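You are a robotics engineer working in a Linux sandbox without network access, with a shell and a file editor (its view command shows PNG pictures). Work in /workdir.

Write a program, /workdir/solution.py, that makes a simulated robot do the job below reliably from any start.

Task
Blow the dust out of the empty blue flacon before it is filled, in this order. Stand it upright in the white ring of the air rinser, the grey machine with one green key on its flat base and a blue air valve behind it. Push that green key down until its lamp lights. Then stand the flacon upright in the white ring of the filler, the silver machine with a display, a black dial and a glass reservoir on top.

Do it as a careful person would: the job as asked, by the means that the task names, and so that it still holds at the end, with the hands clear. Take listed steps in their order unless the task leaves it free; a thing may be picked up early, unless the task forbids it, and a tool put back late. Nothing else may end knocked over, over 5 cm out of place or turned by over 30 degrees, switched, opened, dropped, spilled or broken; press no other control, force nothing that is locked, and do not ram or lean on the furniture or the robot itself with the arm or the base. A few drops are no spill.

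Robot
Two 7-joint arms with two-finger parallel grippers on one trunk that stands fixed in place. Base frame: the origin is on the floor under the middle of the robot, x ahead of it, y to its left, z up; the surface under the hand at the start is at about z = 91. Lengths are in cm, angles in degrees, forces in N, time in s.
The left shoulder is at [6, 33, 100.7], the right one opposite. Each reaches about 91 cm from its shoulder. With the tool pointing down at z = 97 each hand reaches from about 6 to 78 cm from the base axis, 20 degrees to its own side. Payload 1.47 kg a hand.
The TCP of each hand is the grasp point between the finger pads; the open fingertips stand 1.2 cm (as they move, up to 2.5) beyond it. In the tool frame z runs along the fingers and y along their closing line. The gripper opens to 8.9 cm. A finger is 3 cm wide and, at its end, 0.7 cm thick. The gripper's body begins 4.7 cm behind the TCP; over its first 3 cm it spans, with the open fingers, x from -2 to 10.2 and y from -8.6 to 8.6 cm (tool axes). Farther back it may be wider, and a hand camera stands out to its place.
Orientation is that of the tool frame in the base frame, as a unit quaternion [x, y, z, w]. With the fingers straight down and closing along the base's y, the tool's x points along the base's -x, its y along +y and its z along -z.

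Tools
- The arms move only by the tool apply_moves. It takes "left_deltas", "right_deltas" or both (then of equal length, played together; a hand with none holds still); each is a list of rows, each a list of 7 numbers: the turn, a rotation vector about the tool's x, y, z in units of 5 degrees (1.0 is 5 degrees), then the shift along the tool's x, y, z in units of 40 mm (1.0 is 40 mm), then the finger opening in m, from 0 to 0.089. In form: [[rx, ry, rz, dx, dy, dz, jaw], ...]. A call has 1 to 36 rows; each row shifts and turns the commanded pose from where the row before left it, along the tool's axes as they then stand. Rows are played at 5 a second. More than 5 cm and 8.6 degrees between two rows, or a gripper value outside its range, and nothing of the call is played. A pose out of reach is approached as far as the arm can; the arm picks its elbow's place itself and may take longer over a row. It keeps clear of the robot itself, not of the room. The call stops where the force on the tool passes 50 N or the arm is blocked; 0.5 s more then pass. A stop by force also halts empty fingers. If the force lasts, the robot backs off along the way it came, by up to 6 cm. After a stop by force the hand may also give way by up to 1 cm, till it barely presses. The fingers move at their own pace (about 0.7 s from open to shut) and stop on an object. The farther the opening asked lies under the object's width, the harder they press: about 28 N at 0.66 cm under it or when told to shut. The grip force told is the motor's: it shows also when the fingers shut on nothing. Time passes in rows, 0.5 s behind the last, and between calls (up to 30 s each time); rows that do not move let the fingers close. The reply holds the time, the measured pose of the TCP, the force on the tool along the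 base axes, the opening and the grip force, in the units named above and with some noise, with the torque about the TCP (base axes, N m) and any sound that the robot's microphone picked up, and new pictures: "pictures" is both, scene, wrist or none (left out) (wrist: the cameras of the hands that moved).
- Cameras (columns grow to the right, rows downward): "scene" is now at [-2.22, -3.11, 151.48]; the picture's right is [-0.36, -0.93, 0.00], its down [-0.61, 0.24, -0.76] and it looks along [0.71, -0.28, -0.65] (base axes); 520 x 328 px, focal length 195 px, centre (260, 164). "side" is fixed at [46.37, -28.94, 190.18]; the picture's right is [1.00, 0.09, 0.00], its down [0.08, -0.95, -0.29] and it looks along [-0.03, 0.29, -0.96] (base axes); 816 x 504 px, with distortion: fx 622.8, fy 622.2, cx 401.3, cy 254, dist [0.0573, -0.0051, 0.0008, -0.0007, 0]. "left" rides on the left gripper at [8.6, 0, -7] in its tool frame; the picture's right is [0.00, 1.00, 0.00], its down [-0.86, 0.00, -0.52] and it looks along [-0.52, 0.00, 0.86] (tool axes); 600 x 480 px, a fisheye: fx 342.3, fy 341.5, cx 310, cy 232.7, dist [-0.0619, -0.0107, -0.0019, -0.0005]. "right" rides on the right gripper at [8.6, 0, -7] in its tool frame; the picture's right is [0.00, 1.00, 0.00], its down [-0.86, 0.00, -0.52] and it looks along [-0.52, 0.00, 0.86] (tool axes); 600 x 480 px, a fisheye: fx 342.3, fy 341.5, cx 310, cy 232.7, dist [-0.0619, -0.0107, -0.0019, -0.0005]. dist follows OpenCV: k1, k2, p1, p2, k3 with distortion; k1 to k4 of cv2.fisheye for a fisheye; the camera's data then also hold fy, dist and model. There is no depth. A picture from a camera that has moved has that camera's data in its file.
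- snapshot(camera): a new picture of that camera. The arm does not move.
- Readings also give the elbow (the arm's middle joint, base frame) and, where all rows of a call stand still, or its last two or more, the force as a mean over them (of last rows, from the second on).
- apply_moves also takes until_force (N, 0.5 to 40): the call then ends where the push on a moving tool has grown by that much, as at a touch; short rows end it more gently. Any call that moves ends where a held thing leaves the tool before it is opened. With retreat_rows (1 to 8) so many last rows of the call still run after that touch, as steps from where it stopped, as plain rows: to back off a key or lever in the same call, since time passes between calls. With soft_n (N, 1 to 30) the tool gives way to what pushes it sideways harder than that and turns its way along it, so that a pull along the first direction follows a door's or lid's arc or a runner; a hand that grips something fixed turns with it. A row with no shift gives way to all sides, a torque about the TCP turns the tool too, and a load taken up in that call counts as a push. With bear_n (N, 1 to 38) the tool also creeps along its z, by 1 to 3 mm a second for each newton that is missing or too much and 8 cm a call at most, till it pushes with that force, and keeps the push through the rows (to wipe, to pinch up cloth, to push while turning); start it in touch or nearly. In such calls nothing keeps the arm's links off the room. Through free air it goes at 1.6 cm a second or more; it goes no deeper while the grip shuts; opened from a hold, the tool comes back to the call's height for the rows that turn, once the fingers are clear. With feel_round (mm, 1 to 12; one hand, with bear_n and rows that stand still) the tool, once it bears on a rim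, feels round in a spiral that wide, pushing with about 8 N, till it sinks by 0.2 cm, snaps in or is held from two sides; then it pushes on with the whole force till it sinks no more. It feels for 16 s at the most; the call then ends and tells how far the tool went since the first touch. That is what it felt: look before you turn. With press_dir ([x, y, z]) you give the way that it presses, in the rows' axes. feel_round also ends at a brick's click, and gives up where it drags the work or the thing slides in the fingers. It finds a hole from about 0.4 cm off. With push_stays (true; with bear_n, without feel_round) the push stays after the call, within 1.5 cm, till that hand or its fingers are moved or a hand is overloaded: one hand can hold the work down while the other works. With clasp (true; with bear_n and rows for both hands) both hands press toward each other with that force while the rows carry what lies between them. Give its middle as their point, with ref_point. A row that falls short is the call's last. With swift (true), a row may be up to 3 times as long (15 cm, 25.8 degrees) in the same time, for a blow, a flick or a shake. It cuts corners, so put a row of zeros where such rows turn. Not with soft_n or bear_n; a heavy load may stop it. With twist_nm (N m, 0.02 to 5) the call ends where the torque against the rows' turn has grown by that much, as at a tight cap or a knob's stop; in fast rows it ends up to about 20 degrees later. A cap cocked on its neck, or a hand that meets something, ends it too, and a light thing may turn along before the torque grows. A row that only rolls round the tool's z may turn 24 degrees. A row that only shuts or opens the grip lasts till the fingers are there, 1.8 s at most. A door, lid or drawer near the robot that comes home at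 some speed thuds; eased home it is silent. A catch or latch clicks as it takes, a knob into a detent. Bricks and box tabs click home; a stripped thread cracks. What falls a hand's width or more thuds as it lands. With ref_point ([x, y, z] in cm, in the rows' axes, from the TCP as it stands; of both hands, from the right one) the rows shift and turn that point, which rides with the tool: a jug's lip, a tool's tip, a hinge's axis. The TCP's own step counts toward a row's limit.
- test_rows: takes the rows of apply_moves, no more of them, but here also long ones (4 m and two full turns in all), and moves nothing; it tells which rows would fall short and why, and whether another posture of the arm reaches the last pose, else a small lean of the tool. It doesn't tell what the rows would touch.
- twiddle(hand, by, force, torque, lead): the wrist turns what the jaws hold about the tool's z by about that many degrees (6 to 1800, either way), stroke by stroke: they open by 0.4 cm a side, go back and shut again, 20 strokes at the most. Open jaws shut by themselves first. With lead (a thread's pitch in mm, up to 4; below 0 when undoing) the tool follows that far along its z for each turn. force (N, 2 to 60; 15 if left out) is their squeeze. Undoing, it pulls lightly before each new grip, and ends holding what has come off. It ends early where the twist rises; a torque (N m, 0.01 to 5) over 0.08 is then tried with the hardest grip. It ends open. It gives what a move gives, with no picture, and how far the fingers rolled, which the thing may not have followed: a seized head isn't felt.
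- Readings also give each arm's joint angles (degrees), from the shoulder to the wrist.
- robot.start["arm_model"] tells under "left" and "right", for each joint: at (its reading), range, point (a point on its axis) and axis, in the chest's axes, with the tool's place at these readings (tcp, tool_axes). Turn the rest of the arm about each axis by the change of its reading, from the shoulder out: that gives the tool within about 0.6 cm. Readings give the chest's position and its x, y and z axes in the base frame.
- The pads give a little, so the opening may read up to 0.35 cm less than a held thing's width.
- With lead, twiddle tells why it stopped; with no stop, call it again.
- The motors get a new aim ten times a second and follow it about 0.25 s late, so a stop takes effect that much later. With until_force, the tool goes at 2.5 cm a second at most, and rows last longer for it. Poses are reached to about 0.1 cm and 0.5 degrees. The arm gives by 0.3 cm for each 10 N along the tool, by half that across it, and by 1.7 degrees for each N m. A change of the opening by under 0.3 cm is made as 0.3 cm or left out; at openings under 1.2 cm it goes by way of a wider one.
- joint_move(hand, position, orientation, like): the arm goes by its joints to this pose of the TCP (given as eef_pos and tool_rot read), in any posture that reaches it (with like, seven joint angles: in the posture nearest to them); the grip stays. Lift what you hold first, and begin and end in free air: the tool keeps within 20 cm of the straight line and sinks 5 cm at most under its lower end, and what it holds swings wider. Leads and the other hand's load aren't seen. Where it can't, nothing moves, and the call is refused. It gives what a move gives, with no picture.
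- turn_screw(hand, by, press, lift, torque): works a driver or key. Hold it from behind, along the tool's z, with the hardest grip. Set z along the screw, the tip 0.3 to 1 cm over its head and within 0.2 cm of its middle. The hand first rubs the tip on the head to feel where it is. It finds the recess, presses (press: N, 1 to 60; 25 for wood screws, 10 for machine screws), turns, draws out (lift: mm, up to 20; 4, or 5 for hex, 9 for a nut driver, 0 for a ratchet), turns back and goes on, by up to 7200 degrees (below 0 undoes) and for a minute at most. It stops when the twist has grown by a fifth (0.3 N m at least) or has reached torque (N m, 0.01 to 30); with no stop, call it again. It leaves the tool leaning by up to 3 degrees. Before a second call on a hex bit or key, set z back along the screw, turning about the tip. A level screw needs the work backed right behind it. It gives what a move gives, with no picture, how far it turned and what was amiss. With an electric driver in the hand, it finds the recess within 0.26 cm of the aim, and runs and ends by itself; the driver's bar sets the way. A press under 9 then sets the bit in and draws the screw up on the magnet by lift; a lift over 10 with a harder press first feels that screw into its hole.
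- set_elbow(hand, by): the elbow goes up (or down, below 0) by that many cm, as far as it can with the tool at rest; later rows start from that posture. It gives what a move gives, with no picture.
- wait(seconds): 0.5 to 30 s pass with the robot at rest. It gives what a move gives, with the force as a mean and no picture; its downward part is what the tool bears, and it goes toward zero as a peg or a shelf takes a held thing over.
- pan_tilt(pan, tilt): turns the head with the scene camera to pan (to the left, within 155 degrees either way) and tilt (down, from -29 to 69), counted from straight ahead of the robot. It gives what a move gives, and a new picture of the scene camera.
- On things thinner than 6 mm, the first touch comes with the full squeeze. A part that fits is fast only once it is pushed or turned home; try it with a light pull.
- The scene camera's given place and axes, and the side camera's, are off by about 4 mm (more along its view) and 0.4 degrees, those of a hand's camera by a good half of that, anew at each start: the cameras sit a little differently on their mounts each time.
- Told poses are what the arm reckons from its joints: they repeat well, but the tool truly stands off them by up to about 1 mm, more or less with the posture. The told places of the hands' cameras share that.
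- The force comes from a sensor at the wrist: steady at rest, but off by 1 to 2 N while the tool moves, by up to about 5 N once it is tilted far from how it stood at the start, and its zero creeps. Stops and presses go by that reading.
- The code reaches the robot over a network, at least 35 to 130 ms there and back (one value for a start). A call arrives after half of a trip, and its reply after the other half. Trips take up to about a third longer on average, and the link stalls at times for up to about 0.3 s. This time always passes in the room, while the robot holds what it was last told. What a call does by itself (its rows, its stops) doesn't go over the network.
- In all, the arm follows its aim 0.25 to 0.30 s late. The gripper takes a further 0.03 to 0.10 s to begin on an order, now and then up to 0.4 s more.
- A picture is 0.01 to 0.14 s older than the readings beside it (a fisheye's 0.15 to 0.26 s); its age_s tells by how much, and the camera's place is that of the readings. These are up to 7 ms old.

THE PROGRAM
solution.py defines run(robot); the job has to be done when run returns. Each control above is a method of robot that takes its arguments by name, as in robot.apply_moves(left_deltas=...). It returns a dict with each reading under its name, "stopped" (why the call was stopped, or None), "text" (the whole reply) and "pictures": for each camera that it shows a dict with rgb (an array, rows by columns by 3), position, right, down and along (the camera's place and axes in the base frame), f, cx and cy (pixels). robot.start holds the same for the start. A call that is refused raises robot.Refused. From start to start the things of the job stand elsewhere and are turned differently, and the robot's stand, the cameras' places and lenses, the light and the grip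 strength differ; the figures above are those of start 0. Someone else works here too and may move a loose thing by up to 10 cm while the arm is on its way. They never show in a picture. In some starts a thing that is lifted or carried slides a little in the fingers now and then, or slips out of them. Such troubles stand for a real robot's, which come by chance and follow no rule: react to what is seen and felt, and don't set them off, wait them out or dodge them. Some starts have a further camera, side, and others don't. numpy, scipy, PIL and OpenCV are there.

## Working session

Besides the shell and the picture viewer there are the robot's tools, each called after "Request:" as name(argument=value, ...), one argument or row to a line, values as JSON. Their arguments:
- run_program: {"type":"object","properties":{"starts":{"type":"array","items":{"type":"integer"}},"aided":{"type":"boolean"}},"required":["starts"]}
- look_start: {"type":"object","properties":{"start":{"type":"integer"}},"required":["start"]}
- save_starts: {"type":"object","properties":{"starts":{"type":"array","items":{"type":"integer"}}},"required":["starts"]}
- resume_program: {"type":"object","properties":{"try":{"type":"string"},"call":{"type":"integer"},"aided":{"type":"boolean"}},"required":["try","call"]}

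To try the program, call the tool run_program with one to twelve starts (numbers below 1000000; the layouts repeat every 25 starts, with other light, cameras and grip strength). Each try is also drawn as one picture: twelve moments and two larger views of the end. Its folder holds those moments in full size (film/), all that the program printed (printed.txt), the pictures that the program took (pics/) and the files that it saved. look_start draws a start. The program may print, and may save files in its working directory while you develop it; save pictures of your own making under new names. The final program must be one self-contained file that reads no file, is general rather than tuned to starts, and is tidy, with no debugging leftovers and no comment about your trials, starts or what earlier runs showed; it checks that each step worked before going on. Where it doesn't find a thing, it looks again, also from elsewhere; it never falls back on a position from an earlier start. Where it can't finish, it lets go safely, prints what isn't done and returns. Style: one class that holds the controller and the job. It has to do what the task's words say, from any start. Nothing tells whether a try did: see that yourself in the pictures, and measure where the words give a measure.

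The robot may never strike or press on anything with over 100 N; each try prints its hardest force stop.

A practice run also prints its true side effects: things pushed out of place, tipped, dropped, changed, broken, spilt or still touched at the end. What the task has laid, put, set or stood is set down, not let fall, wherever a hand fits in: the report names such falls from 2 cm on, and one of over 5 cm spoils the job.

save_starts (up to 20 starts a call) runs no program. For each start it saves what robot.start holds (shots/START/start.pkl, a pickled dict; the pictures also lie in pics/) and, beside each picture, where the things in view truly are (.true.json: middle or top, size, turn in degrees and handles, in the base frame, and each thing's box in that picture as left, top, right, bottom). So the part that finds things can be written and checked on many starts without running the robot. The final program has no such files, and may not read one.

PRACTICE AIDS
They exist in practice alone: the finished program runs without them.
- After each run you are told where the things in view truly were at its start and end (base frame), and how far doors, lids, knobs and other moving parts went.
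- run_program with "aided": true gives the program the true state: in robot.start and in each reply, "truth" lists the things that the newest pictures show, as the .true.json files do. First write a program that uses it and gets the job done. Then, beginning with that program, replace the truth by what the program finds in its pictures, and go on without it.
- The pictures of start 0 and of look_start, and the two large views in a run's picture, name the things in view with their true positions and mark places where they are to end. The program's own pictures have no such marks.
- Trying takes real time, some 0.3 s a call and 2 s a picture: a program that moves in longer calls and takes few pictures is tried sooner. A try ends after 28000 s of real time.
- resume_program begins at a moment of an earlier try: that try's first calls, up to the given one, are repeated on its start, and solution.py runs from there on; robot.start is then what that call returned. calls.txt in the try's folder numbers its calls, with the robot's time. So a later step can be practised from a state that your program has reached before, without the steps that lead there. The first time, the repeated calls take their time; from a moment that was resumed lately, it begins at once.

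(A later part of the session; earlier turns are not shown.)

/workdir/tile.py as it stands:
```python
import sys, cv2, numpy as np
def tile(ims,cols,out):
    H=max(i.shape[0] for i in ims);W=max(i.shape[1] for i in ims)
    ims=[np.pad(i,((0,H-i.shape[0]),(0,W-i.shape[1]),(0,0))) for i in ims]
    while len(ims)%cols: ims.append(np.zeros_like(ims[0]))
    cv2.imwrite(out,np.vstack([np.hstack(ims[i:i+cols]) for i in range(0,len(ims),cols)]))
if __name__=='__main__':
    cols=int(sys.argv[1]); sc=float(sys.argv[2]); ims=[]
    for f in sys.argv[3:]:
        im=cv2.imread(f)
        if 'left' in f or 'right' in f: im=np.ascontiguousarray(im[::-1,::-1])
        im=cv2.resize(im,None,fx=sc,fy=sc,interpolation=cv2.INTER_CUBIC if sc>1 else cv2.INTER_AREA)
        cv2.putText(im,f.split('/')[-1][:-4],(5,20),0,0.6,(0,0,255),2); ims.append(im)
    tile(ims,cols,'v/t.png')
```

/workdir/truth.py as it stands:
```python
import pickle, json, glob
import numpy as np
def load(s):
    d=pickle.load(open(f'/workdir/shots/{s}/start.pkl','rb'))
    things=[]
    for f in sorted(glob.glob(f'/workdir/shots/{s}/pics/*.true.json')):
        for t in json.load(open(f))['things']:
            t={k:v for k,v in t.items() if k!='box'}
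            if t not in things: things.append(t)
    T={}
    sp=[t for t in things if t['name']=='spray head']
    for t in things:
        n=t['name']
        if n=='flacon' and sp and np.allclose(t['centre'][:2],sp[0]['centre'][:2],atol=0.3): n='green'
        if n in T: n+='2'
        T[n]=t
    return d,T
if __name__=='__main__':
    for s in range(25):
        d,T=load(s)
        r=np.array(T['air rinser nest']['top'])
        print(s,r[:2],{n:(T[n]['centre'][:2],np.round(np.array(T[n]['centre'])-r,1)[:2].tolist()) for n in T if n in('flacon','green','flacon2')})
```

View /workdir/v/t.png

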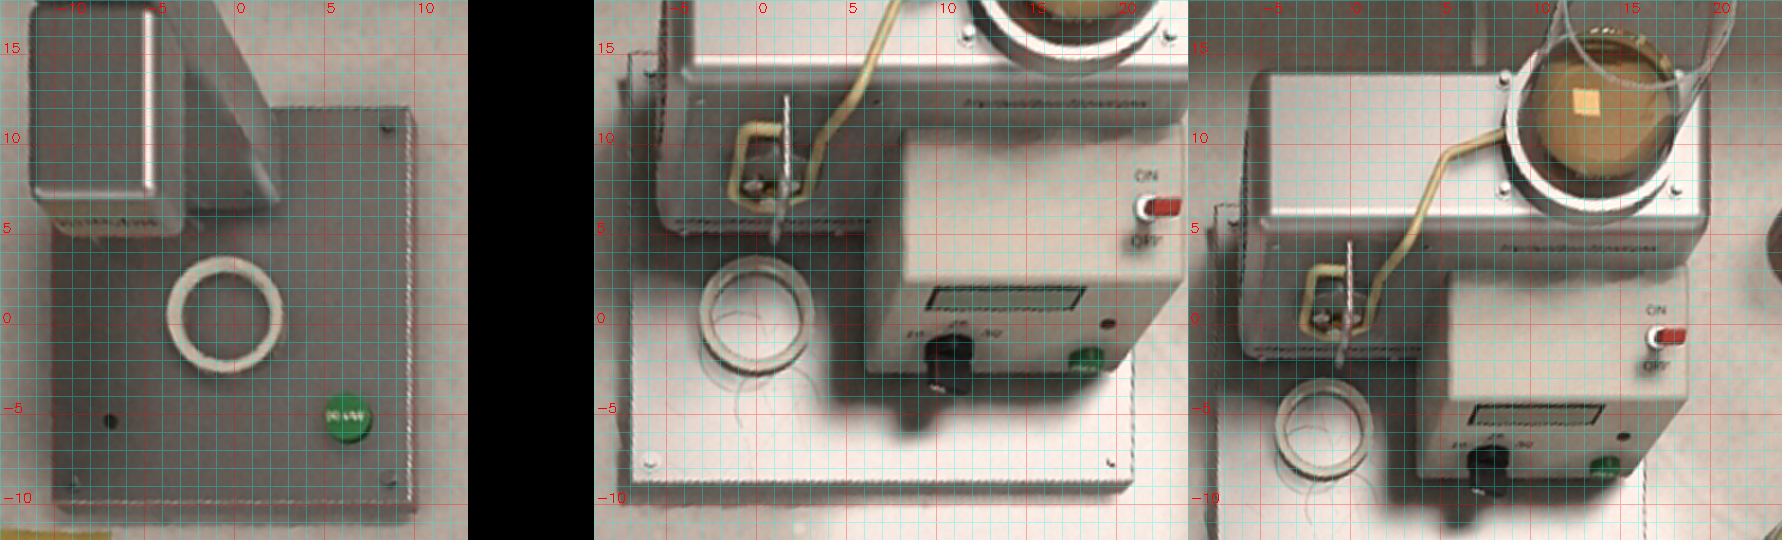

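View /workdir/v/t2.png

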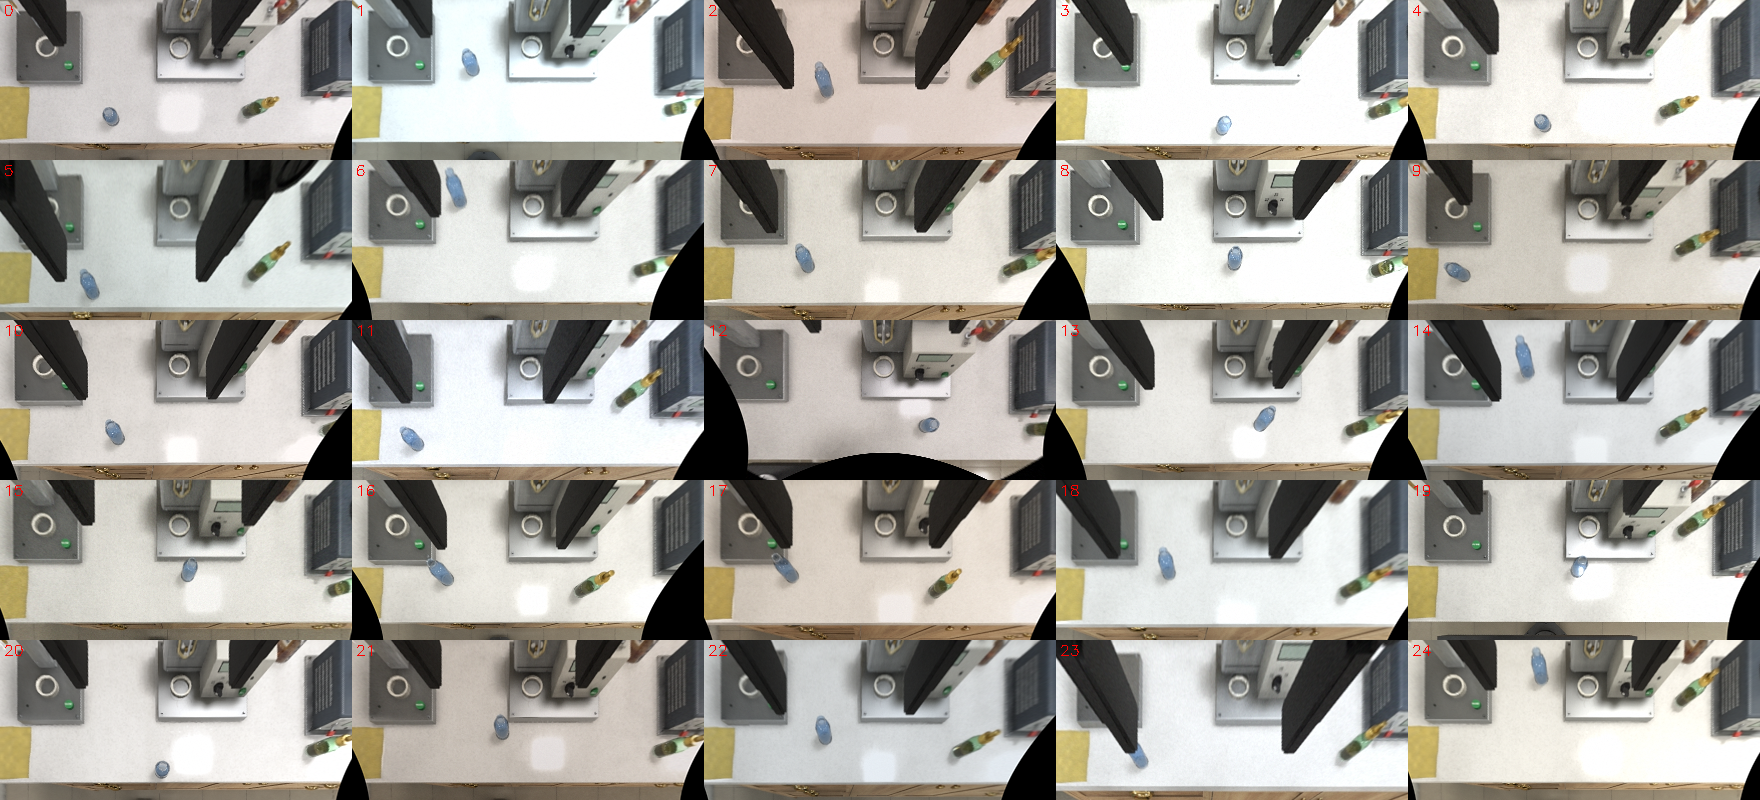

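```bash
cd /workdir; cat > core.py <<'E'
import itertools

import cv2
import numpy as np
from scipy import ndimage, optimize
from scipy.spatial.transform import Rotation

HANDS = {"left": 1, "right": -1}
UP = np.array([0.0, 0.0, 1.0])
LEAN = 53.0
GRIP_HEIGHT = 5.0
GRIP_AHEAD = 1.2
PLATE_HEIGHT = 2.0
RING_HEIGHT = 0.8
OPEN, LOOSE, GRIP, SHUT = 0.089, 0.062, 0.036, 0.0

RINSER_SHAPE = [
    (-10.0, 12.0, -10.0, 10.0, -2.0, 0.3, 0.0),
    (6.0, 11.0, -3.0, 3.0, 0.0, 19.0, 0.0),
    (-2.7, 11.0, -2.7, 2.7, 15.0, 19.0, 0.7),
    (-3.0, 3.0, -3.0, 3.0, 12.0, 15.0, 3.0),
    (11.0, 30.0, -2.0, 2.0, 15.0, 22.0, 0.0),
    (-6.8, -4.2, -7.9, -5.3, 0.0, 0.8, 1.3),
]
FILLER_SHAPE = [
    (-9.0, 15.0, -21.0, 6.7, -2.0, 0.3, 0.0),
    (5.3, 14.5, -20.0, 5.0, 0.0, 14.5, 0.0),
    (3.5, 6.0, -2.3, 2.3, 4.5, 13.5, 0.0),
    (-0.3, 5.0, -0.3, 0.3, 9.1, 13.8, 0.0),
    (-3.0, 6.0, -19.7, -5.3, 0.0, 11.0, 0.0),
    (-5.5, -3.0, -19.0, -8.0, 1.0, 6.5, 0.0),
    (-1.5, 2.0, -19.0, -17.0, 11.0, 14.5, 0.0),
    (5.5, 15.0, -19.0, -9.5, 14.0, 28.0, 4.7),
    (-17.0, 25.0, -90.0, -36.0, -2.0, 10.0, 0.0),
    (0.0, 25.0, -90.0, -21.0, -2.0, 22.0, 0.0),
    (-29.5, 35.0, -150.0, 70.0, -93.0, -2.0, 0.0),
    (22.0, 60.0, -150.0, 70.0, -2.0, 60.0, 0.0),
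]


def direction(heading):
    angle = np.radians(heading)
    return np.array([np.cos(angle), np.sin(angle), 0.0])


def tool_pose(position, heading, lean):
    pose = np.eye(4)
    pose[:3, :3] = Rotation.from_euler("ZY", [heading, 180 - lean], degrees=True).as_matrix()
    pose[:3, 3] = position
    return pose


def station(foot, heading, back=0.0, up=0.0):
    position = foot - (GRIP_AHEAD + back) * direction(heading) + (GRIP_HEIGHT + up) * UP
    return tool_pose(position, heading, LEAN)


def shifted(pose, by):
    pose = pose.copy()
    pose[:3, 3] += by
    return pose


def hand_spheres(opening):
    half = opening / 2
    quarter = [
        (0.9, half + 0.4, 2.0, 0.5), (0.9, half + 0.65, 0.0, 0.65), (0.6, half + 1.0, -1.6, 0.8),
        (0.0, 3.4 + 0.85 * half, -3.2, 0.8), (0.0, 4.9 + 0.7 * half, -3.4 - 0.66 * half, 0.8),
        (1.5, 4.0, -5.4, 1.0), (1.5, 0.0, -5.4, 1.0), (0.0, 2.0, -9.0, 3.1), (0.0, 1.5, -12.5, 3.6),
    ]
    spheres = {(sx * x, sy * y, z, r) for x, y, z, r in quarter for sx in (1, -1) for sy in (1, -1)}
    spheres |= {(-5.4, y, z, 0.0) for y in (-1.6, -0.8, 0.0, 0.8, 1.6) for z in (-7.7, -9.5, -11.3)}
    spheres |= {(x, y, z, 0.0) for x, z in ((9.0, -6.4), (10.7, -8.1), (9.2, -9.6)) for y in (-1.3, 1.3)}
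    spheres |= {(6.0, 0.0, -9.8, 0.7), (0.0, 0.0, -17.0, 5.5), (0.0, 0.0, -23.0, 5.5)}
    return np.array(sorted(spheres))


class Job:
    def __init__(self, robot):
        self.robot = robot
        self.now = robot.start
        self.aim = {hand: self.pose(hand) for hand in HANDS}
        self.jaw = {hand: OPEN for hand in HANDS}
        chest, axes = np.array(self.now["chest position"]), np.array(self.now["chest axes"])
        self.arms = {}
        for hand in HANDS:
            model = self.now["arm_model"][hand]
            joint_axes = np.array(model["axis"]) @ axes
            self.arms[hand] = {
                "at": np.radians(model["at"]),
                "range": np.radians(model["range"]).T,
                "point": np.array(model["point"]) @ axes + chest,
                "axis": joint_axes / np.linalg.norm(joint_axes, axis=1, keepdims=True),
                "tcp": np.array(model["tcp"]) @ axes + chest,
                "tool": Rotation.from_matrix((np.array(model["tool_axes"]) @ axes).T).as_matrix(),
            }
        self.machines = {}
        self.bystanders = []

    def pose(self, hand):
        pose = np.eye(4)
        pose[:3, :3] = Rotation.from_quat(self.now[hand + "_tool_rot"]).as_matrix()
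        pose[:3, 3] = self.now[hand + "_eef_pos"]
        return pose

    def joints(self, hand):
        return np.radians(self.now[hand + "_joint angles"])

    def rows(self, hand, poses, step, turn_step=7.0):
        rows, here = [], self.aim[hand]
        for pose in poses:
            shift = pose[:3, 3] - here[:3, 3]
            turn = Rotation.from_matrix(here[:3, :3].T @ pose[:3, :3]).as_rotvec(degrees=True)
            count = int(max(1, np.ceil(np.linalg.norm(shift) / step), np.ceil(np.linalg.norm(turn) / turn_step)))
            for k in range(count):
                axes = here[:3, :3] @ Rotation.from_rotvec(turn * k / count, degrees=True).as_matrix()
                rows.append([*(turn / count / 5).tolist(), *(shift @ axes / count / 4).tolist(), self.jaw[hand]])
            here = pose
        return rows

    def move(self, hand, *poses, step=4.0, jaw=None, **options):
        if jaw is not None:
            self.jaw[hand] = jaw
        rows = self.rows(hand, poses, step, turn_step=min(7.0, 2.5 * step)) + [[0.0] * 6 + [self.jaw[hand]]]
        for first in range(0, len(rows), 36):
            self.now = self.robot.apply_moves(**{hand + "_deltas": rows[first:first + 36]}, **options)
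            if self.now["stopped"]:
                self.aim[hand] = self.pose(hand)
                return False
        self.aim[hand] = poses[-1]
        return True

    def set_jaw(self, hand, opening):
        self.jaw[hand] = opening
        self.now = self.robot.apply_moves(**{hand + "_deltas": [[0.0] * 6 + [opening]] * 2})

    def chain(self, hand, q):
        arm = self.arms[hand]
        turns = Rotation.from_rotvec(((q - arm["at"])[..., None] * arm["axis"]).reshape(-1, 3))
        turns = turns.as_matrix().reshape(len(q), 7, 3, 3)
        turn, shift, points, axes = np.tile(np.eye(3), (len(q), 1, 1)), np.zeros((len(q), 3)), [], []
        for i in range(7):
            points.append(turn @ arm["point"][i] + shift)
            axes.append(turn @ arm["axis"][i])
            turn = turn @ turns[:, i]
            shift = points[-1] - turn @ arm["point"][i]
        return turn @ arm["tcp"] + shift, turn @ arm["tool"], np.stack(points, 1), np.stack(axes, 1)

    def spheres(self, hand, q, opening):
        tcp, tool, points, axes = self.chain(hand, q)
        elbow, wrist, forearm = points[:, 3], points[:, 4], axes[:, 4]
        corner = wrist + forearm * np.sum((elbow - wrist) * forearm, 1, keepdims=True)
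        links = np.stack([elbow] + [corner + (wrist - corner) * t for t in np.linspace(0, 1, 5)], 1)
        shape = hand_spheres(opening)
        centres = np.concatenate([links, tcp[:, None] + shape[:, :3] @ tool.transpose(0, 2, 1)], 1)
        return centres, np.r_[9.0, [7.0] * 5, shape[:, 3]]

    def obstacles(self, hand, extra=()):
        blocks = []
        for name, shape in (("rinser", RINSER_SHAPE), ("filler", FILLER_SHAPE)):
            seat, facing = self.machines[name]
            turn = Rotation.from_euler("z", facing, degrees=True)
            for x0, x1, y0, y1, z0, z1, radius in shape:
                centre = seat + turn.apply([(x0 + x1) / 2, (y0 + y1) / 2, (z0 + z1) / 2])
                blocks.append([*centre, (x1 - x0) / 2, (y1 - y0) / 2, (z1 - z0) / 2, radius, facing])
        for foot in [*self.bystanders, *extra]:
            blocks.append([*(foot + 5 * UP), 3.0, 3.0, 5.0, 3.0, 0.0])
        for arm in self.arms.values():
            blocks.append([*(arm["point"][0] - 20 * UP), 7.0, 7.0, 27.0, 7.0, 0.0])
        other = next(name for name in HANDS if name != hand)
        centres, radii = self.spheres(other, self.joints(other)[None], 8.9)
        for centre, radius in [*zip(centres[0][radii > 5], radii[radii > 5]), (self.pose(other)[:3, 3] + 6 * UP, 11)]:
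            blocks.append([*centre, radius, radius, radius, radius, 0.0])
        return np.array(blocks)

    def clearance(self, hand, q, opening, blocks):
        centres, radii = self.spheres(hand, q, opening)
        d = (centres[:, :, None] - blocks[:, :3]).astype(np.float32)
        cos, sin = np.cos(np.radians(blocks[:, 7])), np.sin(np.radians(blocks[:, 7]))
        dx = np.abs(d[..., 0] * cos + d[..., 1] * sin) - blocks[:, 3] + blocks[:, 6]
        dy = np.abs(d[..., 1] * cos - d[..., 0] * sin) - blocks[:, 4] + blocks[:, 6]
        flat = np.hypot(np.maximum(dx, 0), np.maximum(dy, 0)) - blocks[:, 6]
        high = np.abs(d[..., 2]) - blocks[:, 5]
        gap = np.hypot(np.maximum(flat, 0), np.maximum(high, 0)) + np.minimum(np.maximum(flat, high), 0)
        return (gap.min(2) - radii).min(1)

    def rehearse(self, hand, routes, opening, blocks):
        routes = np.array(routes)
        low, high = self.arms[hand]["range"]
        q = np.tile(self.joints(hand), (len(routes), 1))
        here = np.tile(self.aim[hand], (len(routes), 1, 1))
        room, strain, travel = np.full(len(q), np.inf), np.zeros(len(q)), np.zeros(len(q))
        for goal in routes.transpose(1, 0, 2, 3):
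            shift = goal[:, :3, 3] - here[:, :3, 3]
            turn = Rotation.from_matrix(here[:, :3, :3].transpose(0, 2, 1) @ goal[:, :3, :3]).as_rotvec()
            count = int(max(np.linalg.norm(shift, axis=1).max() / 2.5, np.linalg.norm(turn, axis=1).max() / 0.1)) + 1
            for part in np.arange(1, count + 1) / count:
                position = here[:, :3, 3] + shift * part
                axes_wanted = here[:, :3, :3] @ Rotation.from_rotvec(turn * part).as_matrix()
                for _ in range(3):
                    tcp, tool, points, axes = self.chain(hand, q)
                    twist = Rotation.from_matrix(axes_wanted @ tool.transpose(0, 2, 1)).as_rotvec()
                    error = np.c_[position - tcp, 30 * twist]
                    jacobian = np.concatenate([np.cross(axes, tcp[:, None] - points), 30 * axes], 2)
                    gram = jacobian.transpose(0, 2, 1) @ jacobian + 0.2 * np.eye(6)
                    change = np.clip((jacobian @ np.linalg.solve(gram, error[..., None]))[..., 0], -0.3, 0.3)
                    q = np.clip(q + change, low, high)
                    travel += np.linalg.norm(change, axis=1)
                room = np.minimum(room, self.clearance(hand, q, opening, blocks))
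                room = np.where(np.linalg.norm(error, axis=1) > 0.15, np.minimum(room, -5.0), room)
                to_limit = np.degrees(np.minimum(q - low, high - q).min(1))
                span = np.linalg.norm(points[:, 4] - points[:, 0], axis=1)
                strain = np.maximum.reduce([strain, (20 - to_limit) / 18, (span - 60) / 4, (32 - span) / 10])
            here = goal
        return room, strain, travel
E
cat > study.py <<'E'
from core import *
from truth import load
import time, sys
np.set_printoptions(suppress=True,precision=1)
class R: pass
for s in range(25):
    d,T=load(s); r=R(); r.start=d; j=Job(r)
    rin=np.array(T['air rinser nest']['top']); fil=np.array(T['filler nest']['top']); fl=np.array(T['flacon']['centre'])-3.9*UP
    j.machines={'rinser':(rin,0),'filler':(fil,0)}
    t0=time.time()
    for job,(src,dst,hs) in (('1',(fl,rin,range(-40,41,10))),('2',(rin,fil,range(-60,1,10)))):
      out=[]
      for hand,sg in HANDS.items():
        other='left' if hand=='right' else 'right'
        j.now=dict(d); j.now[other+'_joint angles']=[46.3,-48.1,-25.2,104.7,-21.3,118.9,-161.7] if other=='left' else [46.3,-48.1,25.2,104.7,21.3,118.9,-161.7]; j.now[other+'_eef_pos']=[28,-40*sg,122]
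        cands=list(itertools.product(range(-90,91,15) if job=='1' else range(-40,41,10),hs))
        routes=[]
        for hp,hr in cands:
            lift=rin[2]+1.6-src[2]
            routes.append([station(dst,hr,10,8),station(src,hp,7,103.0-src[2]-2),station(src,hp),station(src,hp,0,lift),station(dst,hr,13,1.6),station(dst,hr,0,1.2),station(dst,hr),station(dst,hr,9,0.5)])
        if job=='2':
            routes=[[station(dst,hr,10,8),station(src,hp,10,8),station(src,hp,8,0.5),station(src,hp),station(src,hp,0,1.4),station(src,hp,13,1.6),station(dst,hr,13,1.6),station(dst,hr,0,1.2),station(dst,hr),station(dst,hr,9,0.5)] for hp,hr in cands]
        room,strain,travel=j.rehearse(hand,routes,6.2,j.obstacles(hand))
        cost=-3*np.minimum(room,1.2)+2*strain**2+0.1*travel+20*(room<0.3)
        k=np.argmin(cost); out.append('%s %s room %.1f strain %.1f trav %.1f cost %.1f n%d'%(hand[0],cands[k],room[k],strain[k],travel[k],cost[k],((room>.5)&(strain<.7)).sum()))
      print(s,job,src[:2],dst[:2],' | '.join(out))
print(time.time()-t0)
E
python3 study.py
```

```text
0 1 [35.4 -1.8] [57. 18.] l (0, 20) room 0.9 strain 0.2 trav 5.0 cost -2.1 n20 | r (-30, 0) room 1.1 strain 0.0 trav 5.5 cost -2.7 n25
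0 2 [57. 18.] [ 57. -23.] l (20, -20) room 0.9 strain 0.1 trav 6.8 cost -1.9 n8 | r (10, -20) room 1.0 strain 0.5 trav 7.5 cost -1.7 n5
1 1 [51.4 -9.4] [57. 13.] l (-15, 10) room 1.1 strain 0.2 trav 5.4 cost -2.6 n33 | r (-30, 0) room 1.1 strain 0.0 trav 4.7 cost -2.8 n38
1 2 [57. 13.] [ 57. -28.] l (10, -20) room 1.0 strain 0.2 trav 7.4 cost -2.1 n6 | r (10, -20) room 1.0 strain 0.7 trav 7.2 cost -1.2 n0
2 1 [59.8 -0.3] [72. 23.] l (0, 10) room 1.1 strain 0.0 trav 5.7 cost -2.7 n25 | r (-15, 20) room 0.9 strain 0.7 trav 6.6 cost -0.9 n5
2 2 [72. 23.] [ 72. -18.] l (10, -20) room 1.0 strain 0.0 trav 8.3 cost -2.1 n10 | r (20, -20) room 0.9 strain 0.8 trav 7.5 cost -0.7 n4
3 1 [ 37.8 -14. ] [62. 23.] l (-30, 10) room 1.1 strain 0.4 trav 6.7 cost -2.2 n42 | r (-45, 10) room 1.1 strain 0.0 trav 6.8 cost -2.6 n25
3 2 [62. 23.] [ 62. -18.] l (20, -20) room 0.9 strain 0.1 trav 8.3 cost -1.8 n14 | r (10, -20) room 1.0 strain 0.0 trav 7.0 cost -2.2 n10
4 1 [38.6 -4.5] [62. 23.] l (0, 10) room 1.1 strain 0.5 trav 7.0 cost -2.1 n29 | r (-30, 10) room 1.1 strain 0.0 trav 6.4 cost -2.6 n29
4 2 [62. 23.] [ 62. -18.] l (20, -20) room 0.9 strain 0.1 trav 7.1 cost -1.9 n10 | r (10, -20) room 1.0 strain 0.0 trav 6.8 cost -2.3 n10
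5 1 [52.3  4.8] [77. 18.] l (0, 10) room 1.1 strain 0.0 trav 6.2 cost -2.6 n33 | r (-15, 20) room 0.9 strain 0.8 trav 7.8 cost -0.5 n5
5 2 [77. 18.] [ 77. -23.] l (40, -20) room -5.0 strain 1.1 trav 11.8 cost 38.6 n0 | r (20, -20) room 0.9 strain 0.9 trav 8.0 cost -0.3 n0
6 1 [65.6  5. ] [62. 23.] l (15, 10) room 1.1 strain 0.4 trav 6.5 cost -2.3 n25 | r (-15, 10) room 1.1 strain 0.0 trav 4.4 cost -2.8 n20
6 2 [62. 23.] [ 62. -18.] l (20, -20) room 0.9 strain 0.1 trav 7.8 cost -1.9 n10 | r (10, -20) room 1.0 strain 0.0 trav 6.8 cost -2.3 n10
7 1 [49.7 -8.7] [67.  8.] l (0, 10) room 1.1 strain 0.0 trav 4.8 cost -2.8 n35 | r (-30, 0) room 1.1 strain 0.0 trav 5.6 cost -2.7 n53
7 2 [67.  8.] [ 67. -33.] l (30, -30) room -5.0 strain 1.2 trav 11.3 cost 38.8 n0 | r (0, -20) room 1.0 strain 0.0 trav 7.8 cost -2.2 n7
8 1 [ 45.5 -17.6] [62. 23.] l (-30, 10) room 1.1 strain 0.4 trav 6.8 cost -2.2 n30 | r (-60, 10) room 1.1 strain 0.0 trav 6.6 cost -2.6 n28
8 2 [62. 23.] [ 62. -18.] l (20, -20) room 0.9 strain 0.1 trav 7.2 cost -1.9 n10 | r (10, -20) room 1.0 strain 0.0 trav 6.7 cost -2.3 n10
9 1 [37.  16.9] [57. 18.] l (45, 20) room 0.9 strain 0.1 trav 5.2 cost -2.1 n20 | r (0, 0) room 1.1 strain 0.0 trav 4.4 cost -2.9 n25
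9 2 [57. 18.] [ 57. -23.] l (20, -20) room 0.9 strain 0.1 trav 7.2 cost -1.9 n8 | r (10, -20) room 1.0 strain 0.5 trav 7.6 cost -1.6 n5
10 1 [46.  -3.6] [67. 18.] l (-15, 10) room 1.1 strain 0.0 trav 5.9 cost -2.7 n37 | r (-45, 0) room 1.1 strain 0.0 trav 5.7 cost -2.7 n35
10 2 [67. 18.] [ 67. -23.] l (10, -20) room 1.0 strain 0.0 trav 7.9 cost -2.1 n12 | r (10, -20) room 1.0 strain 0.0 trav 6.8 cost -2.3 n10
11 1 [44.3 13.3] [67. 18.] l (30, 10) room 1.1 strain 0.0 trav 6.1 cost -2.6 n42 | r (-15, 0) room 1.1 strain 0.0 trav 5.0 cost -2.8 n22
11 2 [67. 18.] [ 67. -23.] l (10, -20) room 1.0 strain 0.0 trav 8.2 cost -2.1 n10 | r (10, -20) room 1.0 strain 0.0 trav 7.0 cost -2.2 n12
12 1 [ 34.1 -36.5] [52. 18.] l (-45, 20) room 0.9 strain 0.4 trav 7.1 cost -1.7 n6 | r (-90, 0) room 1.1 strain 0.1 trav 7.0 cost -2.6 n12
12 2 [52. 18.] [ 52. -23.] l (20, -20) room 0.9 strain 0.4 trav 6.8 cost -1.7 n6 | r (10, -20) room 1.0 strain 0.7 trav 7.0 cost -1.3 n6
13 1 [ 45.2 -31.5] [62. 18.] l (-30, 10) room 1.1 strain 0.2 trav 6.7 cost -2.5 n14 | r (-75, 0) room 1.1 strain 0.0 trav 6.3 cost -2.7 n20
13 2 [62. 18.] [ 62. -23.] l (10, -20) room 1.0 strain 0.2 trav 7.6 cost -2.1 n12 | r (10, -20) room 1.0 strain 0.1 trav 6.6 cost -2.3 n11
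14 1 [67.8 -3.9] [67. 18.] l (0, 10) room 1.1 strain 0.0 trav 5.8 cost -2.7 n27 | r (-30, 0) room 1.1 strain 0.0 trav 4.4 cost -2.9 n25
14 2 [67. 18.] [ 67. -23.] l (10, -20) room 1.0 strain 0.0 trav 8.2 cost -2.1 n12 | r (10, -20) room 1.0 strain 0.0 trav 6.8 cost -2.3 n10
15 1 [ 43.  -15.9] [57. 28.] l (-15, 40) room 0.6 strain 0.0 trav 5.5 cost -1.3 n10 | r (-45, 20) room 0.9 strain 0.0 trav 6.8 cost -2.0 n18
15 2 [57. 28.] [ 57. -13.] l (40, -10) room 0.6 strain 0.0 trav 6.1 cost -1.2 n4 | r (20, -20) room 0.9 strain 0.0 trav 6.8 cost -2.0 n6
16 1 [42.  14.1] [57. 28.] l (30, 40) room 0.6 strain 0.1 trav 4.4 cost -1.4 n12 | r (0, 20) room 0.9 strain 0.0 trav 5.0 cost -2.2 n15
16 2 [57. 28.] [ 57. -13.] l (40, -10) room 0.6 strain 0.0 trav 6.1 cost -1.2 n4 | r (20, -20) room 0.9 strain 0.0 trav 6.4 cost -2.0 n6
17 1 [53.   6.5] [67. 18.] l (0, 10) room 1.1 strain 0.0 trav 5.0 cost -2.7 n49 | r (-15, 0) room 1.1 strain 0.0 trav 4.9 cost -2.8 n25
17 2 [67. 18.] [ 67. -23.] l (10, -20) room 1.0 strain 0.0 trav 9.4 cost -2.0 n10 | r (10, -20) room 1.0 strain 0.0 trav 7.1 cost -2.2 n10
18 1 [54.3 -2. ] [67. 18.] l (0, 10) room 1.1 strain 0.0 trav 5.2 cost -2.7 n36 | r (-30, 0) room 1.1 strain 0.0 trav 5.2 cost -2.8 n30
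18 2 [67. 18.] [ 67. -23.] l (10, -20) room 1.0 strain 0.0 trav 7.9 cost -2.1 n10 | r (10, -20) room 1.0 strain 0.0 trav 7.0 cost -2.2 n12
19 1 [ 39.5 -14.9] [52. 23.] l (-15, 30) room 0.7 strain 0.2 trav 5.6 cost -1.4 n12 | r (-30, 10) room 1.1 strain 0.3 trav 6.1 cost -2.5 n10
19 2 [52. 23.] [ 52. -18.] l (30, -10) room 0.7 strain 0.2 trav 6.7 cost -1.3 n6 | r (10, -20) room 1.0 strain 0.4 trav 7.3 cost -1.8 n5
20 1 [ 31.2 -12.2] [57. 23.] l (-15, 20) room 0.9 strain 0.5 trav 5.7 cost -1.6 n18 | r (-45, 10) room 1.1 strain 0.0 trav 6.7 cost -2.6 n24
20 2 [57. 23.] [ 57. -18.] l (20, -20) room 0.9 strain 0.4 trav 6.9 cost -1.6 n6 | r (10, -20) room 1.0 strain 0.2 trav 7.2 cost -2.2 n10
21 1 [48.9 -8.8] [62. 23.] l (-15, 10) room 1.1 strain 0.4 trav 5.9 cost -2.3 n30 | r (-30, 10) room 1.1 strain 0.0 trav 5.9 cost -2.7 n35
21 2 [62. 23.] [ 62. -18.] l (20, -20) room 0.9 strain 0.1 trav 7.0 cost -1.9 n11 | r (10, -20) room 1.0 strain 0.0 trav 6.9 cost -2.3 n10
22 1 [52.5 -4.5] [67. 18.] l (0, 10) room 1.1 strain 0.0 trav 5.8 cost -2.7 n40 | r (-30, 0) room 1.1 strain 0.0 trav 5.3 cost -2.8 n30
22 2 [67. 18.] [ 67. -23.] l (20, -20) room 0.9 strain 0.0 trav 11.5 cost -1.5 n8 | r (10, -20) room 1.0 strain 0.0 trav 6.7 cost -2.3 n12
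23 1 [55.6  8. ] [77. 18.] l (15, 10) room 1.1 strain 0.0 trav 6.1 cost -2.6 n30 | r (0, 20) room 0.9 strain 0.8 trav 7.6 cost -0.5 n5
23 2 [77. 18.] [ 77. -23.] l (40, -20) room -5.0 strain 1.1 trav 11.5 cost 38.5 n0 | r (20, -20) room 0.9 strain 0.9 trav 8.3 cost -0.4 n1
24 1 [66.6 -8.3] [62. 18.] l (0, 10) room 1.1 strain 0.2 trav 6.6 cost -2.5 n23 | r (-30, 0) room 1.1 strain 0.0 trav 4.5 cost -2.8 n20
24 2 [62. 18.] [ 62. -23.] l (10, -20) room 1.0 strain 0.2 trav 7.7 cost -2.1 n13 | r (10, -20) room 1.0 strain 0.1 trav 6.9 cost -2.2 n11
4.16572380065918
```

```bash
cd /workdir; cat > aided.py <<'E'

import pickle
np.set_printoptions(suppress=True,precision=2)
class Aided(Job):
    log=[]
    def thing(s,name):
        tr=s.truth
        sp=[t for t in tr if t['name']=='spray head']
        for t in tr:
            if t['name']==name and not(name=='flacon' and sp and np.allclose(t['centre'][:2],sp[0]['centre'][:2],atol=.3)): return t
    def snap(s,cam,tag):
        r=s.robot.snapshot(camera=cam); s.truth=r['truth']
        f=s.thing('flacon')
        s.log.append((tag,cam,r['pictures'][cam],{k:v for k,v in s.now.items() if k not in('pictures','truth','text')},r['truth']))
        if cam in HANDS:
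            P=s.pose(cam)
            rel=None if f is None else (np.array(f['centre'])-P[:3,3])@tool_pose([0,0,0],np.degrees(np.arctan2(P[1,2],P[0,2])),180)[:3,:3]
            print(tag,'t',s.now['time_s'],'err',P[:3,3]-s.aim[cam][:3,3],'%.1f'%np.degrees(Rotation.from_matrix(P[:3,:3].T@s.aim[cam][:3,:3]).magnitude()),'F',s.now[cam+'_ft_force'],'op',s.now[cam+'_opening'],'fl',f and (f['centre'],f['tilt']),'rel',rel)
    def mv(s,hand,*a,**k):
        ok=s.move(hand,*a,**k)
        if not ok: print('  STOP',s.now['stopped'],s.now[hand+'_eef_pos'],s.now[hand+'_ft_force'])
        snd=[l for l in s.now['text'].split('\n') if not l.startswith(('left_','right_','time_s','chest','head'))]
        if snd: print('  ',snd)
        return ok
    def foot(s):
        return np.array(s.thing('flacon')['centre'])-3.9*UP
    def choose(s,options,route,hands=HANDS,opening=6.2,extra=()):
        best=None
        for hand in hands:
            room,strain,travel=s.rehearse(hand,[route(*o) for o in options],opening,s.obstacles(hand,extra))
            cost=-3*np.minimum(room,1.2)+2*strain**2+0.1*travel+20*(room<0.3); k=np.argmin(cost)
            if best is None or cost[k]<best[0]: best=(cost[k],hand,options[k],room[k],strain[k])
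        print('plan',best); return best[1:3]
    def transfer(s,src,name,inring):
        dst=s.machines[name][0]; level=dst[2]-2
        def route(hp,hr):
            return [station(dst,hr,10,8),station(src,hp,10 if inring else 7,level+10-src[2]),station(src,hp,8 if inring else 0,.5),station(src,hp),station(src,hp,0,level+3.5-src[2]),station(src,hp,13 if inring else 0,level+3.5-src[2]),station(dst,hr,13,1.5),station(dst,hr,0,1.2),station(dst,hr),station(dst,hr,9,.5)]
        hand,(hp,hr)=s.choose(list(itertools.product(range(-40,41,10) if inring else range(-90,91,15),range(-40,41,10))),route,['right'])
        R=route(hp,hr)
        s.mv(hand,R[0],jaw=OPEN); s.snap(hand,'ring_'+name)
        for i in range(3):
            s.mv(hand,route(hp,hr)[1]); s.snap(hand,'hover')
            new=s.foot(); moved=np.linalg.norm(new-src); src=new
            if moved<1: break
            hand,(hp,)=s.choose([(h,) for h in range(-90,91,15)],lambda h:route(h,hr)[1:],[hand])
        R=route(hp,hr)
        if inring: s.mv(hand,R[2],jaw=.07); s.snap(hand,'pre')
        s.mv(hand,R[3],step=2,jaw=.07); s.snap(hand,'around')
        s.set_jaw(hand,GRIP); s.snap(hand,'gripped')
        s.mv(hand,R[4],step=1); s.snap(hand,'lifted')
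        s.mv(hand,R[5],R[6],step=2); s.snap(hand,'carried')
        s.mv(hand,station(dst,hr,6,1.3),step=2); s.snap(hand,'front')
        s.mv(hand,station(dst,hr,2,1.05),station(dst,hr,0,1.05),step=.5,until_force=5); s.snap(hand,'over')
        s.mv(hand,station(dst,hr,0,-.5),step=.15,until_force=4); s.snap(hand,'down')
        s.set_jaw(hand,.058); s.snap(hand,'released')
        s.mv(hand,station(dst,hr,9,.5),step=2); s.snap(hand,'backed')
        s.mv(hand,R[0],jaw=OPEN); s.snap(hand,'check_'+name)
        return hand
    def run(s):
        s.truth=s.now['truth']
        rin=np.array(s.thing('air rinser nest')['top']); fil=np.array(s.thing('filler nest')['top'])
        s.machines={'rinser':(rin,0),'filler':(fil,0)}; src=s.foot()
        s.mv('left',tool_pose([24,42,125],25,0))
        s.mv('right',tool_pose([34,-10,122],-5,28)); s.snap('right','survey'); s.snap('scene','survey')
        hand=s.transfer(src,'rinser',False)
        key=rin+[-5.5,-6.6,.8]
        def kp(h,up,back=0):
            P=tool_pose([0,0,0],h,38); P[:3,3]=key+up*UP-P[:3,:3]@[1.5,0,2.5]-back*direction(h); return P
        hand,(h,)=s.choose([(h,) for h in range(-30,61,10)],lambda h:[kp(h,5,3),kp(h,1)],[hand],0,[rin])
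        s.mv(hand,kp(h,5,3),jaw=SHUT); s.snap(hand,'key_above')
        s.mv(hand,kp(h,.7),step=2); s.snap(hand,'key_near')
        s.mv(hand,kp(h,-.8),step=.15,until_force=7); s.snap(hand,'key_down'); print(s.thing('blow key of the air rinser'))
        s.now=s.robot.wait(seconds=1); s.snap(hand,'key_held'); print(s.thing('blow key of the air rinser'))
        s.mv(hand,kp(h,.7),step=1); s.snap(hand,'key_up')
        s.mv(hand,kp(h,5,3),step=2); s.snap(hand,'key_after')
        hand=s.transfer(s.foot(),'filler',True)
def run(robot):
    a=Aided(robot); a.log=[]
    try: a.run()
    finally: pickle.dump(a.log,open('log.pkl','wb'))
E
cat core.py aided.py > solution.py
```

```text
(no output)
```

Request:
run_program(
  starts=[0],
  aided=true,
)

```text
start 0: the program ran to its end; ended at 78 s after 66 calls; force stops 0; side effects: none; picture: runs/005_start0/film.png
truly, at the start (base frame, cm): flacon middle [35.4, -1.8, 94.9], turned -24.0 degrees; air rinser nest top [57.0, 18.0, 93.0], turned -90.0 degrees; blow key of the air rinser middle [51.5, 11.4, 93.4], slid to -0.0 (shut 0.0, open 0.3); filler nest top [57.0, -23.0, 93.0], turned -90.0 degrees; polishing cloth middle [37.7, 34.2, 91.1], its own corners [[46.0, 25.4, 91.1], [46.6, 42.1, 91.2], [29.9, 42.8, 91.1], [29.3, 26.1, 91.2]], 100% lying open; air valve of the air rinser middle [70.8, 18.0, 113.5], turned to 90.0 degrees (shut 0.0, open 90.0); dose dial of the flacon filler middle [52.9, -32.8, 97.2], turned to 0.0 degrees (shut 0.0, open 120.0)
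truly, at the end (base frame, cm): flacon middle [57.0, -23.0, 96.9], turned -24.0 degrees; air rinser nest top [57.0, 18.0, 93.0], turned -90.0 degrees; blow key of the air rinser middle [51.5, 11.4, 93.4], slid to -0.0 (shut 0.0, open 0.3); filler nest top [57.0, -23.0, 93.0], turned -90.0 degrees; dose dial of the flacon filler middle [52.9, -32.8, 97.2], turned to 0.0 degrees (shut 0.0, open 120.0); power switch of the flacon filler middle [56.6, -41.0, 105.9], turned to -0.0 degrees (shut 0.0, open 50.0); fill key of the flacon filler middle [53.6, -40.5, 95.8], slid to -0.0 (shut 0.0, open 0.3); spray head middle [38.0, -46.0, 99.4], turned 90.0 degrees; flacon middle [38.0, -46.0, 94.9], turned 90.0 degrees; polishing cloth middle [37.7, 34.2, 91.1], its own corners [[46.0, 25.4, 91.1], [46.6, 42.1, 91.2], [29.9, 42.8, 91.1], [29.3, 26.1, 91.2]], 100% lying open; top left bottling bench drawer middle [52.7, 13.6, 78.7], slid to 0.0 (shut 0.0, open 47.5)
truly, parts that move: blow key of the air rinser slides from 0 (shut) to 3 (open) mm: -0 at the start, -0 to 2.6 on the way, -0 at the end; air valve of the air rinser turns from 0 (shut) to 90 (open) degrees: 90 at the start, 90 to 90 on the way, 90 at the end; dose dial of the flacon filler turns from 0 (shut) to 120 (open) degrees: 0 at the start, 0 to 0 on the way, 0 at the end; power switch of the flacon filler turns from 0 (shut) to 50 (open) degrees: -0 at the start, -0 to -0 on the way, -0 at the end; fill key of the flacon filler slides from 0 (shut) to 3 (open) mm: -0 at the start, -0 to -0 on the way, -0 at the end; top left bottling bench drawer slides from 0 (shut) to 475 (open) mm: 0 at the start, 0 to 0 on the way, 0 at the end; second left bottling bench drawer slides from 0 (shut) to 475 (open)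 mm: 0 at the start, 0 to 0 on the way, 0 at the end
turn about the tool's z of: [260.0, -80.0]"]
hover t 51.6 err [-0.01  0.01 -0.11] 0.2 F [0.4, 0.1, 0.0] op 8.84 fl ([57.0, 18.0, 96.9], 0) rel [11.21  0.02 -8.99]
   ["right joints allow a turn about the tool's z of: [250.0, -90.0]"]
pre t 53.0 err [ 0.08 -0.06 -0.12] 0.2 F [0.5, 0.0, -0.3] op 7.03 fl ([57.0, 18.0, 96.9], 0) rel [ 9.13  0.09 -1.48]
   ["right joints allow a turn about the tool's z of: [260.0, -90.0]"]
around t 55.0 err [-0.02 -0.04 -0.09] 0.1 F [0.4, 0.1, -0.4] op 7.03 fl ([57.0, 18.0, 96.9], 0) rel [ 1.23  0.04 -1.01]
gripped t 57.0 err [-0.02 -0.05 -0.08] 0.2 F [0.4, -0.1, -0.4] op 4.39 fl ([57.0, 18.0, 96.9], 0) rel [ 1.23  0.05 -1.02]
   ["right joints allow a turn about the tool's z of: [260.0, -90.0]"]
lifted t 58.4 err [-0.03 -0.   -0.05] 0.2 F [0.4, -0.1, -1.2] op 4.39 fl ([57.0, 18.0, 98.4], 0) rel [ 1.23 -0.   -1.05]
   ["right joints allow a turn about the tool's z of: [330.0, -100.0]"]
carried t 64.2 err [-0.07  0.03 -0.16] 0.3 F [0.3, 0.5, -1.2] op 4.39 fl ([44.7, -18.5, 98.4], 0) rel [ 1.18  0.02 -0.94]
   ["right joints allow a turn about the tool's z of: [350.0, -100.0]"]
front t 66.0 err [-0.05  0.01 -0.18] 0.3 F [0.5, 0.3, -1.0] op 4.39 fl ([51.3, -21.0, 98.1], 0) rel [ 1.21 -0.05 -1.02]
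   ["right joints allow a turn about the tool's z of: [250.0, -100.0]"]
over t 69.8 err [-0.03 -0.03 -0.06] 0.3 F [0.2, 0.5, -1.1] op 4.39 fl ([57.0, -23.0, 98.0], 0) rel [ 1.22  0.04 -0.99]
  STOP stopped in row 11 (right hand): the force on the tool changed by as much as was asked; the commanded pose now lies on the row's line, as far along as the tool got [55.83, -22.61, 97.89] [0.6, 0.3, 0.0]
   ["right joints allow a turn about the tool's z of: [240.0, -100.0]", "stopped in row 11 (right hand): the force on the tool changed by as much as was asked; the commanded pose now lies on the row's line, as far along as the tool got"]
down t 72.8 err [0. 0. 0.] 0.0 F [0.6, 0.3, 0.0] op 4.39 fl ([57.0, -23.0, 96.9], 0) rel [ 1.23  0.04 -0.99]
released t 74.2 err [0.01 0.   0.  ] 0.0 F [0.5, 0.3, -0.3] op 5.81 fl ([57.0, -23.0, 96.9], 0) rel [ 1.22  0.04 -0.99]
   ["right joints allow a turn about the tool's z of: [350.0, -100.0]"]
backed t 76.2 err [-0.03 -0.04 -0.02] 0.2 F [0.6, 0.2, -0.4] op 5.81 fl ([57.0, -23.0, 96.9], 0) rel [10.21  0.01 -1.58]
   ["right joints allow a turn about the tool's z of: [350.0, -90.0]"]
check_filler t 77.6 err [-0.07  0.01  0.04] 0.2 F [0.6, 0.2, -0.2] op 8.88 fl ([57.0, -23.0, 96.9], 0) rel [11.26 -0.02 -9.14]
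```

```bash
cd /workdir; grep -v "joints allow a turn about the tool's z of: \[[-0-9., ]*\]\"\]" runs/005_start0/printed.txt | head -32 | cut -c1-260; cat > show.py <<'E'
import sys,pickle,cv2,numpy as np,glob
from tile import tile
run=glob.glob(f'runs/{sys.argv[1]}*')[0]; sc=float(sys.argv[2]); cols=int(sys.argv[3]); tags=sys.argv[4:]
ims=[]
for i,(tag,cam,p,now,tr) in enumerate(pickle.load(open(run+'/log.pkl','rb'))):
    if tags and tag not in tags and str(i) not in tags: continue
    im=p['rgb'][:,:,::-1]
    if cam in('left','right'): im=im[::-1,::-1]
    im=cv2.resize(np.ascontiguousarray(im),None,fx=sc,fy=sc,interpolation=cv2.INTER_AREA)
    cv2.putText(im,f'{i} {tag}',(5,16),0,.55,(0,0,255),2); ims.append(im)
tile(ims,cols,'v/t.png')
E
python3 show.py 005 0.6 5 survey ring_rinser hover around gripped carried front over down check_rinser key_near key_down key_up key_after ring_filler check_filler
```

```text
survey t 4.3 err [ 0.01  0.   -0.06] 0.3 F [0.0, 0.0, 0.2] op 8.88 fl ([35.4, -1.8, 94.9], 0) rel [  0.71   8.29 -27.04]
plan (np.float64(-2.7998570036726584), 'right', (-30, 0), np.float64(1.0996923446655273), np.float64(0.0))
ring_rinser t 8.8 err [ 0.04  0.05 -0.11] 0.3 F [0.2, -0.1, -0.2] op 8.88 fl ([35.4, -1.8, 94.9], 0) rel [-10.48 -19.83 -10.99]
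hover t 11.0 err [-0.03 -0.03  0.  ] 0.3 F [0.1, 0.5, -0.3] op 8.88 fl ([35.4, -1.8, 94.9], 0) rel [  8.21   0.02 -11.1 ]
around t 13.4 err [ 0.06 -0.01 -0.07] 0.3 F [0.4, 0.6, 0.0] op 7.0 fl ([35.4, -1.8, 94.9], 0) rel [ 1.14 -0.02 -1.03]
gripped t 15.7 err [ 0.05  0.   -0.05] 0.2 F [0.5, 0.6, 0.2] op 4.36 fl ([35.4, -1.8, 94.9], 0) rel [ 1.16 -0.02 -1.05]
lifted t 17.5 err [ 0.04  0.02 -0.01] 0.2 F [0.3, 0.4, -1.0] op 4.36 fl ([35.4, -1.8, 98.4], 0) rel [ 1.18 -0.04 -1.09]
carried t 20.9 err [ 0.04  0.04 -0.11] 0.1 F [0.3, 0.0, -0.8] op 4.36 fl ([44.0, 18.0, 98.3], 0) rel [ 1.16 -0.04 -1.09]
front t 22.8 err [ 0.08  0.   -0.06] 0.2 F [0.1, 0.0, -0.8] op 4.36 fl ([51.1, 18.0, 98.1], 0) rel [ 1.22 -0.   -1.14]
over t 26.4 err [ 0.01  0.   -0.07] 0.0 F [0.3, 0.2, -1.0] op 4.36 fl ([57.0, 18.0, 97.9], 0) rel [ 1.19  0.   -1.08]
  STOP stopped in row 11 (right hand): the force on the tool changed by as much as was asked; the commanded pose now lies on the row's line, as far along as the tool got [55.79, 18.04, 98.04] [0.5, 0.0, 0.7]
   ["right joints allow a turn about the tool's z of: [260.0, -90.0]", "stopped in row 11 (right hand): the force on the tool changed by as much as was asked; the commanded pose now lies on the row's line, as far along as the tool got"]
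down t 29.4 err [0. 0. 0.] 0.0 F [0.5, 0.0, 0.7] op 4.36 fl ([57.0, 18.0, 96.9], 0) rel [ 1.21 -0.04 -1.14]
released t 31.2 err [ 0.   -0.01  0.  ] 0.0 F [0.3, -0.2, 0.0] op 5.81 fl ([57.0, 18.0, 96.9], 0) rel [ 1.21 -0.03 -1.14]
backed t 33.2 err [ 0.05 -0.01  0.06] 0.3 F [0.4, 0.0, 0.1] op 5.81 fl ([57.0, 18.0, 96.9], 0) rel [10.15  0.02 -1.66]
check_rinser t 34.6 err [ 0.02 -0.04  0.05] 0.3 F [0.3, 0.2, -0.1] op 8.88 fl ([57.0, 18.0, 96.9], 0) rel [11.18  0.04 -9.15]
plan (np.float64(-3.552199652789156), 'right', (-10,), np.float64(1.2634023189544679), np.float64(0.0))
key_above t 36.2 err [ 0.02 -0.07  0.04] 0.5 F [0.4, -0.1, 0.0] op 0.0 fl ([57.0, 18.0, 96.9], 0) rel [ 7.69  7.44 -4.83]
key_near t 37.8 err [ 0.07 -0.02 -0.06] 0.3 F [0.3, 0.1, -0.3] op 0.0 fl ([57.0, 18.0, 96.9], 0) rel [ 4.56  7.46 -0.43]
  STOP stopped in row 11 (right hand): the force on the tool changed by as much as was asked; the commanded pose now lies on the row's line, as far along as the tool got [51.23, 11.45, 96.51] [0.6, 0.2, 2.1]
   ["right joints allow a turn about the tool's z of: [270.0, -90.0]", 'heard: click', "stopped in row 11 (right hand): the force on the tool changed by as much as was asked; the commanded pose now lies on the row's line, as far along as the tool got"]
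key_down t 40.8 err [0. 0. 0.] 0.0 F [0.6, 0.2, 2.1] op 0.0 fl ([57.0, 18.0, 96.9], 0) rel [4.59 7.43 0.39]
{'name': 'blow key of the air rinser', 'centre': [51.5, 11.4, 93.2], 'handles': [[51.5, 11.4, 93.6]], 'moves': 'slides', 'axis': [0.0, 0.0, -1.0], 'now': 0.25, 'shut_open': [0.0, 0.3]}
key_held t 42.5 err [ 0.    0.   -0.01] 0.0 F [0.9, 0.0, 1.9] op 0.0 fl ([57.0, 18.0, 96.9], 0) rel [4.59 7.43 0.4 ]
{'name': 'blow key of the air rinser', 'centre': [51.5, 11.4, 93.2], 'handles': [[51.5, 11.4, 93.5]], 'moves': 'slides', 'axis': [0.0, 0.0, -1.0], 'now': 0.26, 'shut_open': [0.0, 0.3]}
key_up t 43.7 err [-0.05  0.03 -0.16] 0.1 F [-0.1, 0.2, -0.7] op 0.0 fl ([57.0, 18.0, 96.9], 0) rel [ 4.66  7.45 -0.33]
key_after t 45.3 err [ 0.03  0.04 -0.05] 0.1 F [0.5, 0.1, -0.5] op 0.0 fl ([57.0, 18.0, 96.9], 0) rel [ 7.59  7.43 -4.74]
plan (np.float64(-1.6427671593702198), 'right', (10, -20), np.float64(0.9232860485539287), np.float64(0.5022451323463961))
ring_filler t 48.7 err [-0.1  -0.01 -0.13] 0.3 F [0.5, 0.3, -0.6] op 8.84 fl ([57.0, 18.0, 96.9], 0) rel [-2.78 38.57 -8.97]
hover t 51.6 err [-0.01  0.01 -0.11] 0.2 F [0.4, 0.1, 0.0] op 8.84 fl ([57.0, 18.0, 96.9], 0) rel [11.21  0.02 -8.99]
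pre t 53.0 err [ 0.08 -0.06 -0.12] 0.2 F [0.5, 0.0, -0.3] op 7.03 fl ([57.0, 18.0, 96.9], 0) rel [ 9.13  0.09 -1.48]
around t 55.0 err [-0.02 -0.04 -0.09] 0.1 F [0.4, 0.1, -0.4] op 7.03 fl ([57.0, 18.0, 96.9], 0) rel [ 1.23  0.04 -1.01]
```

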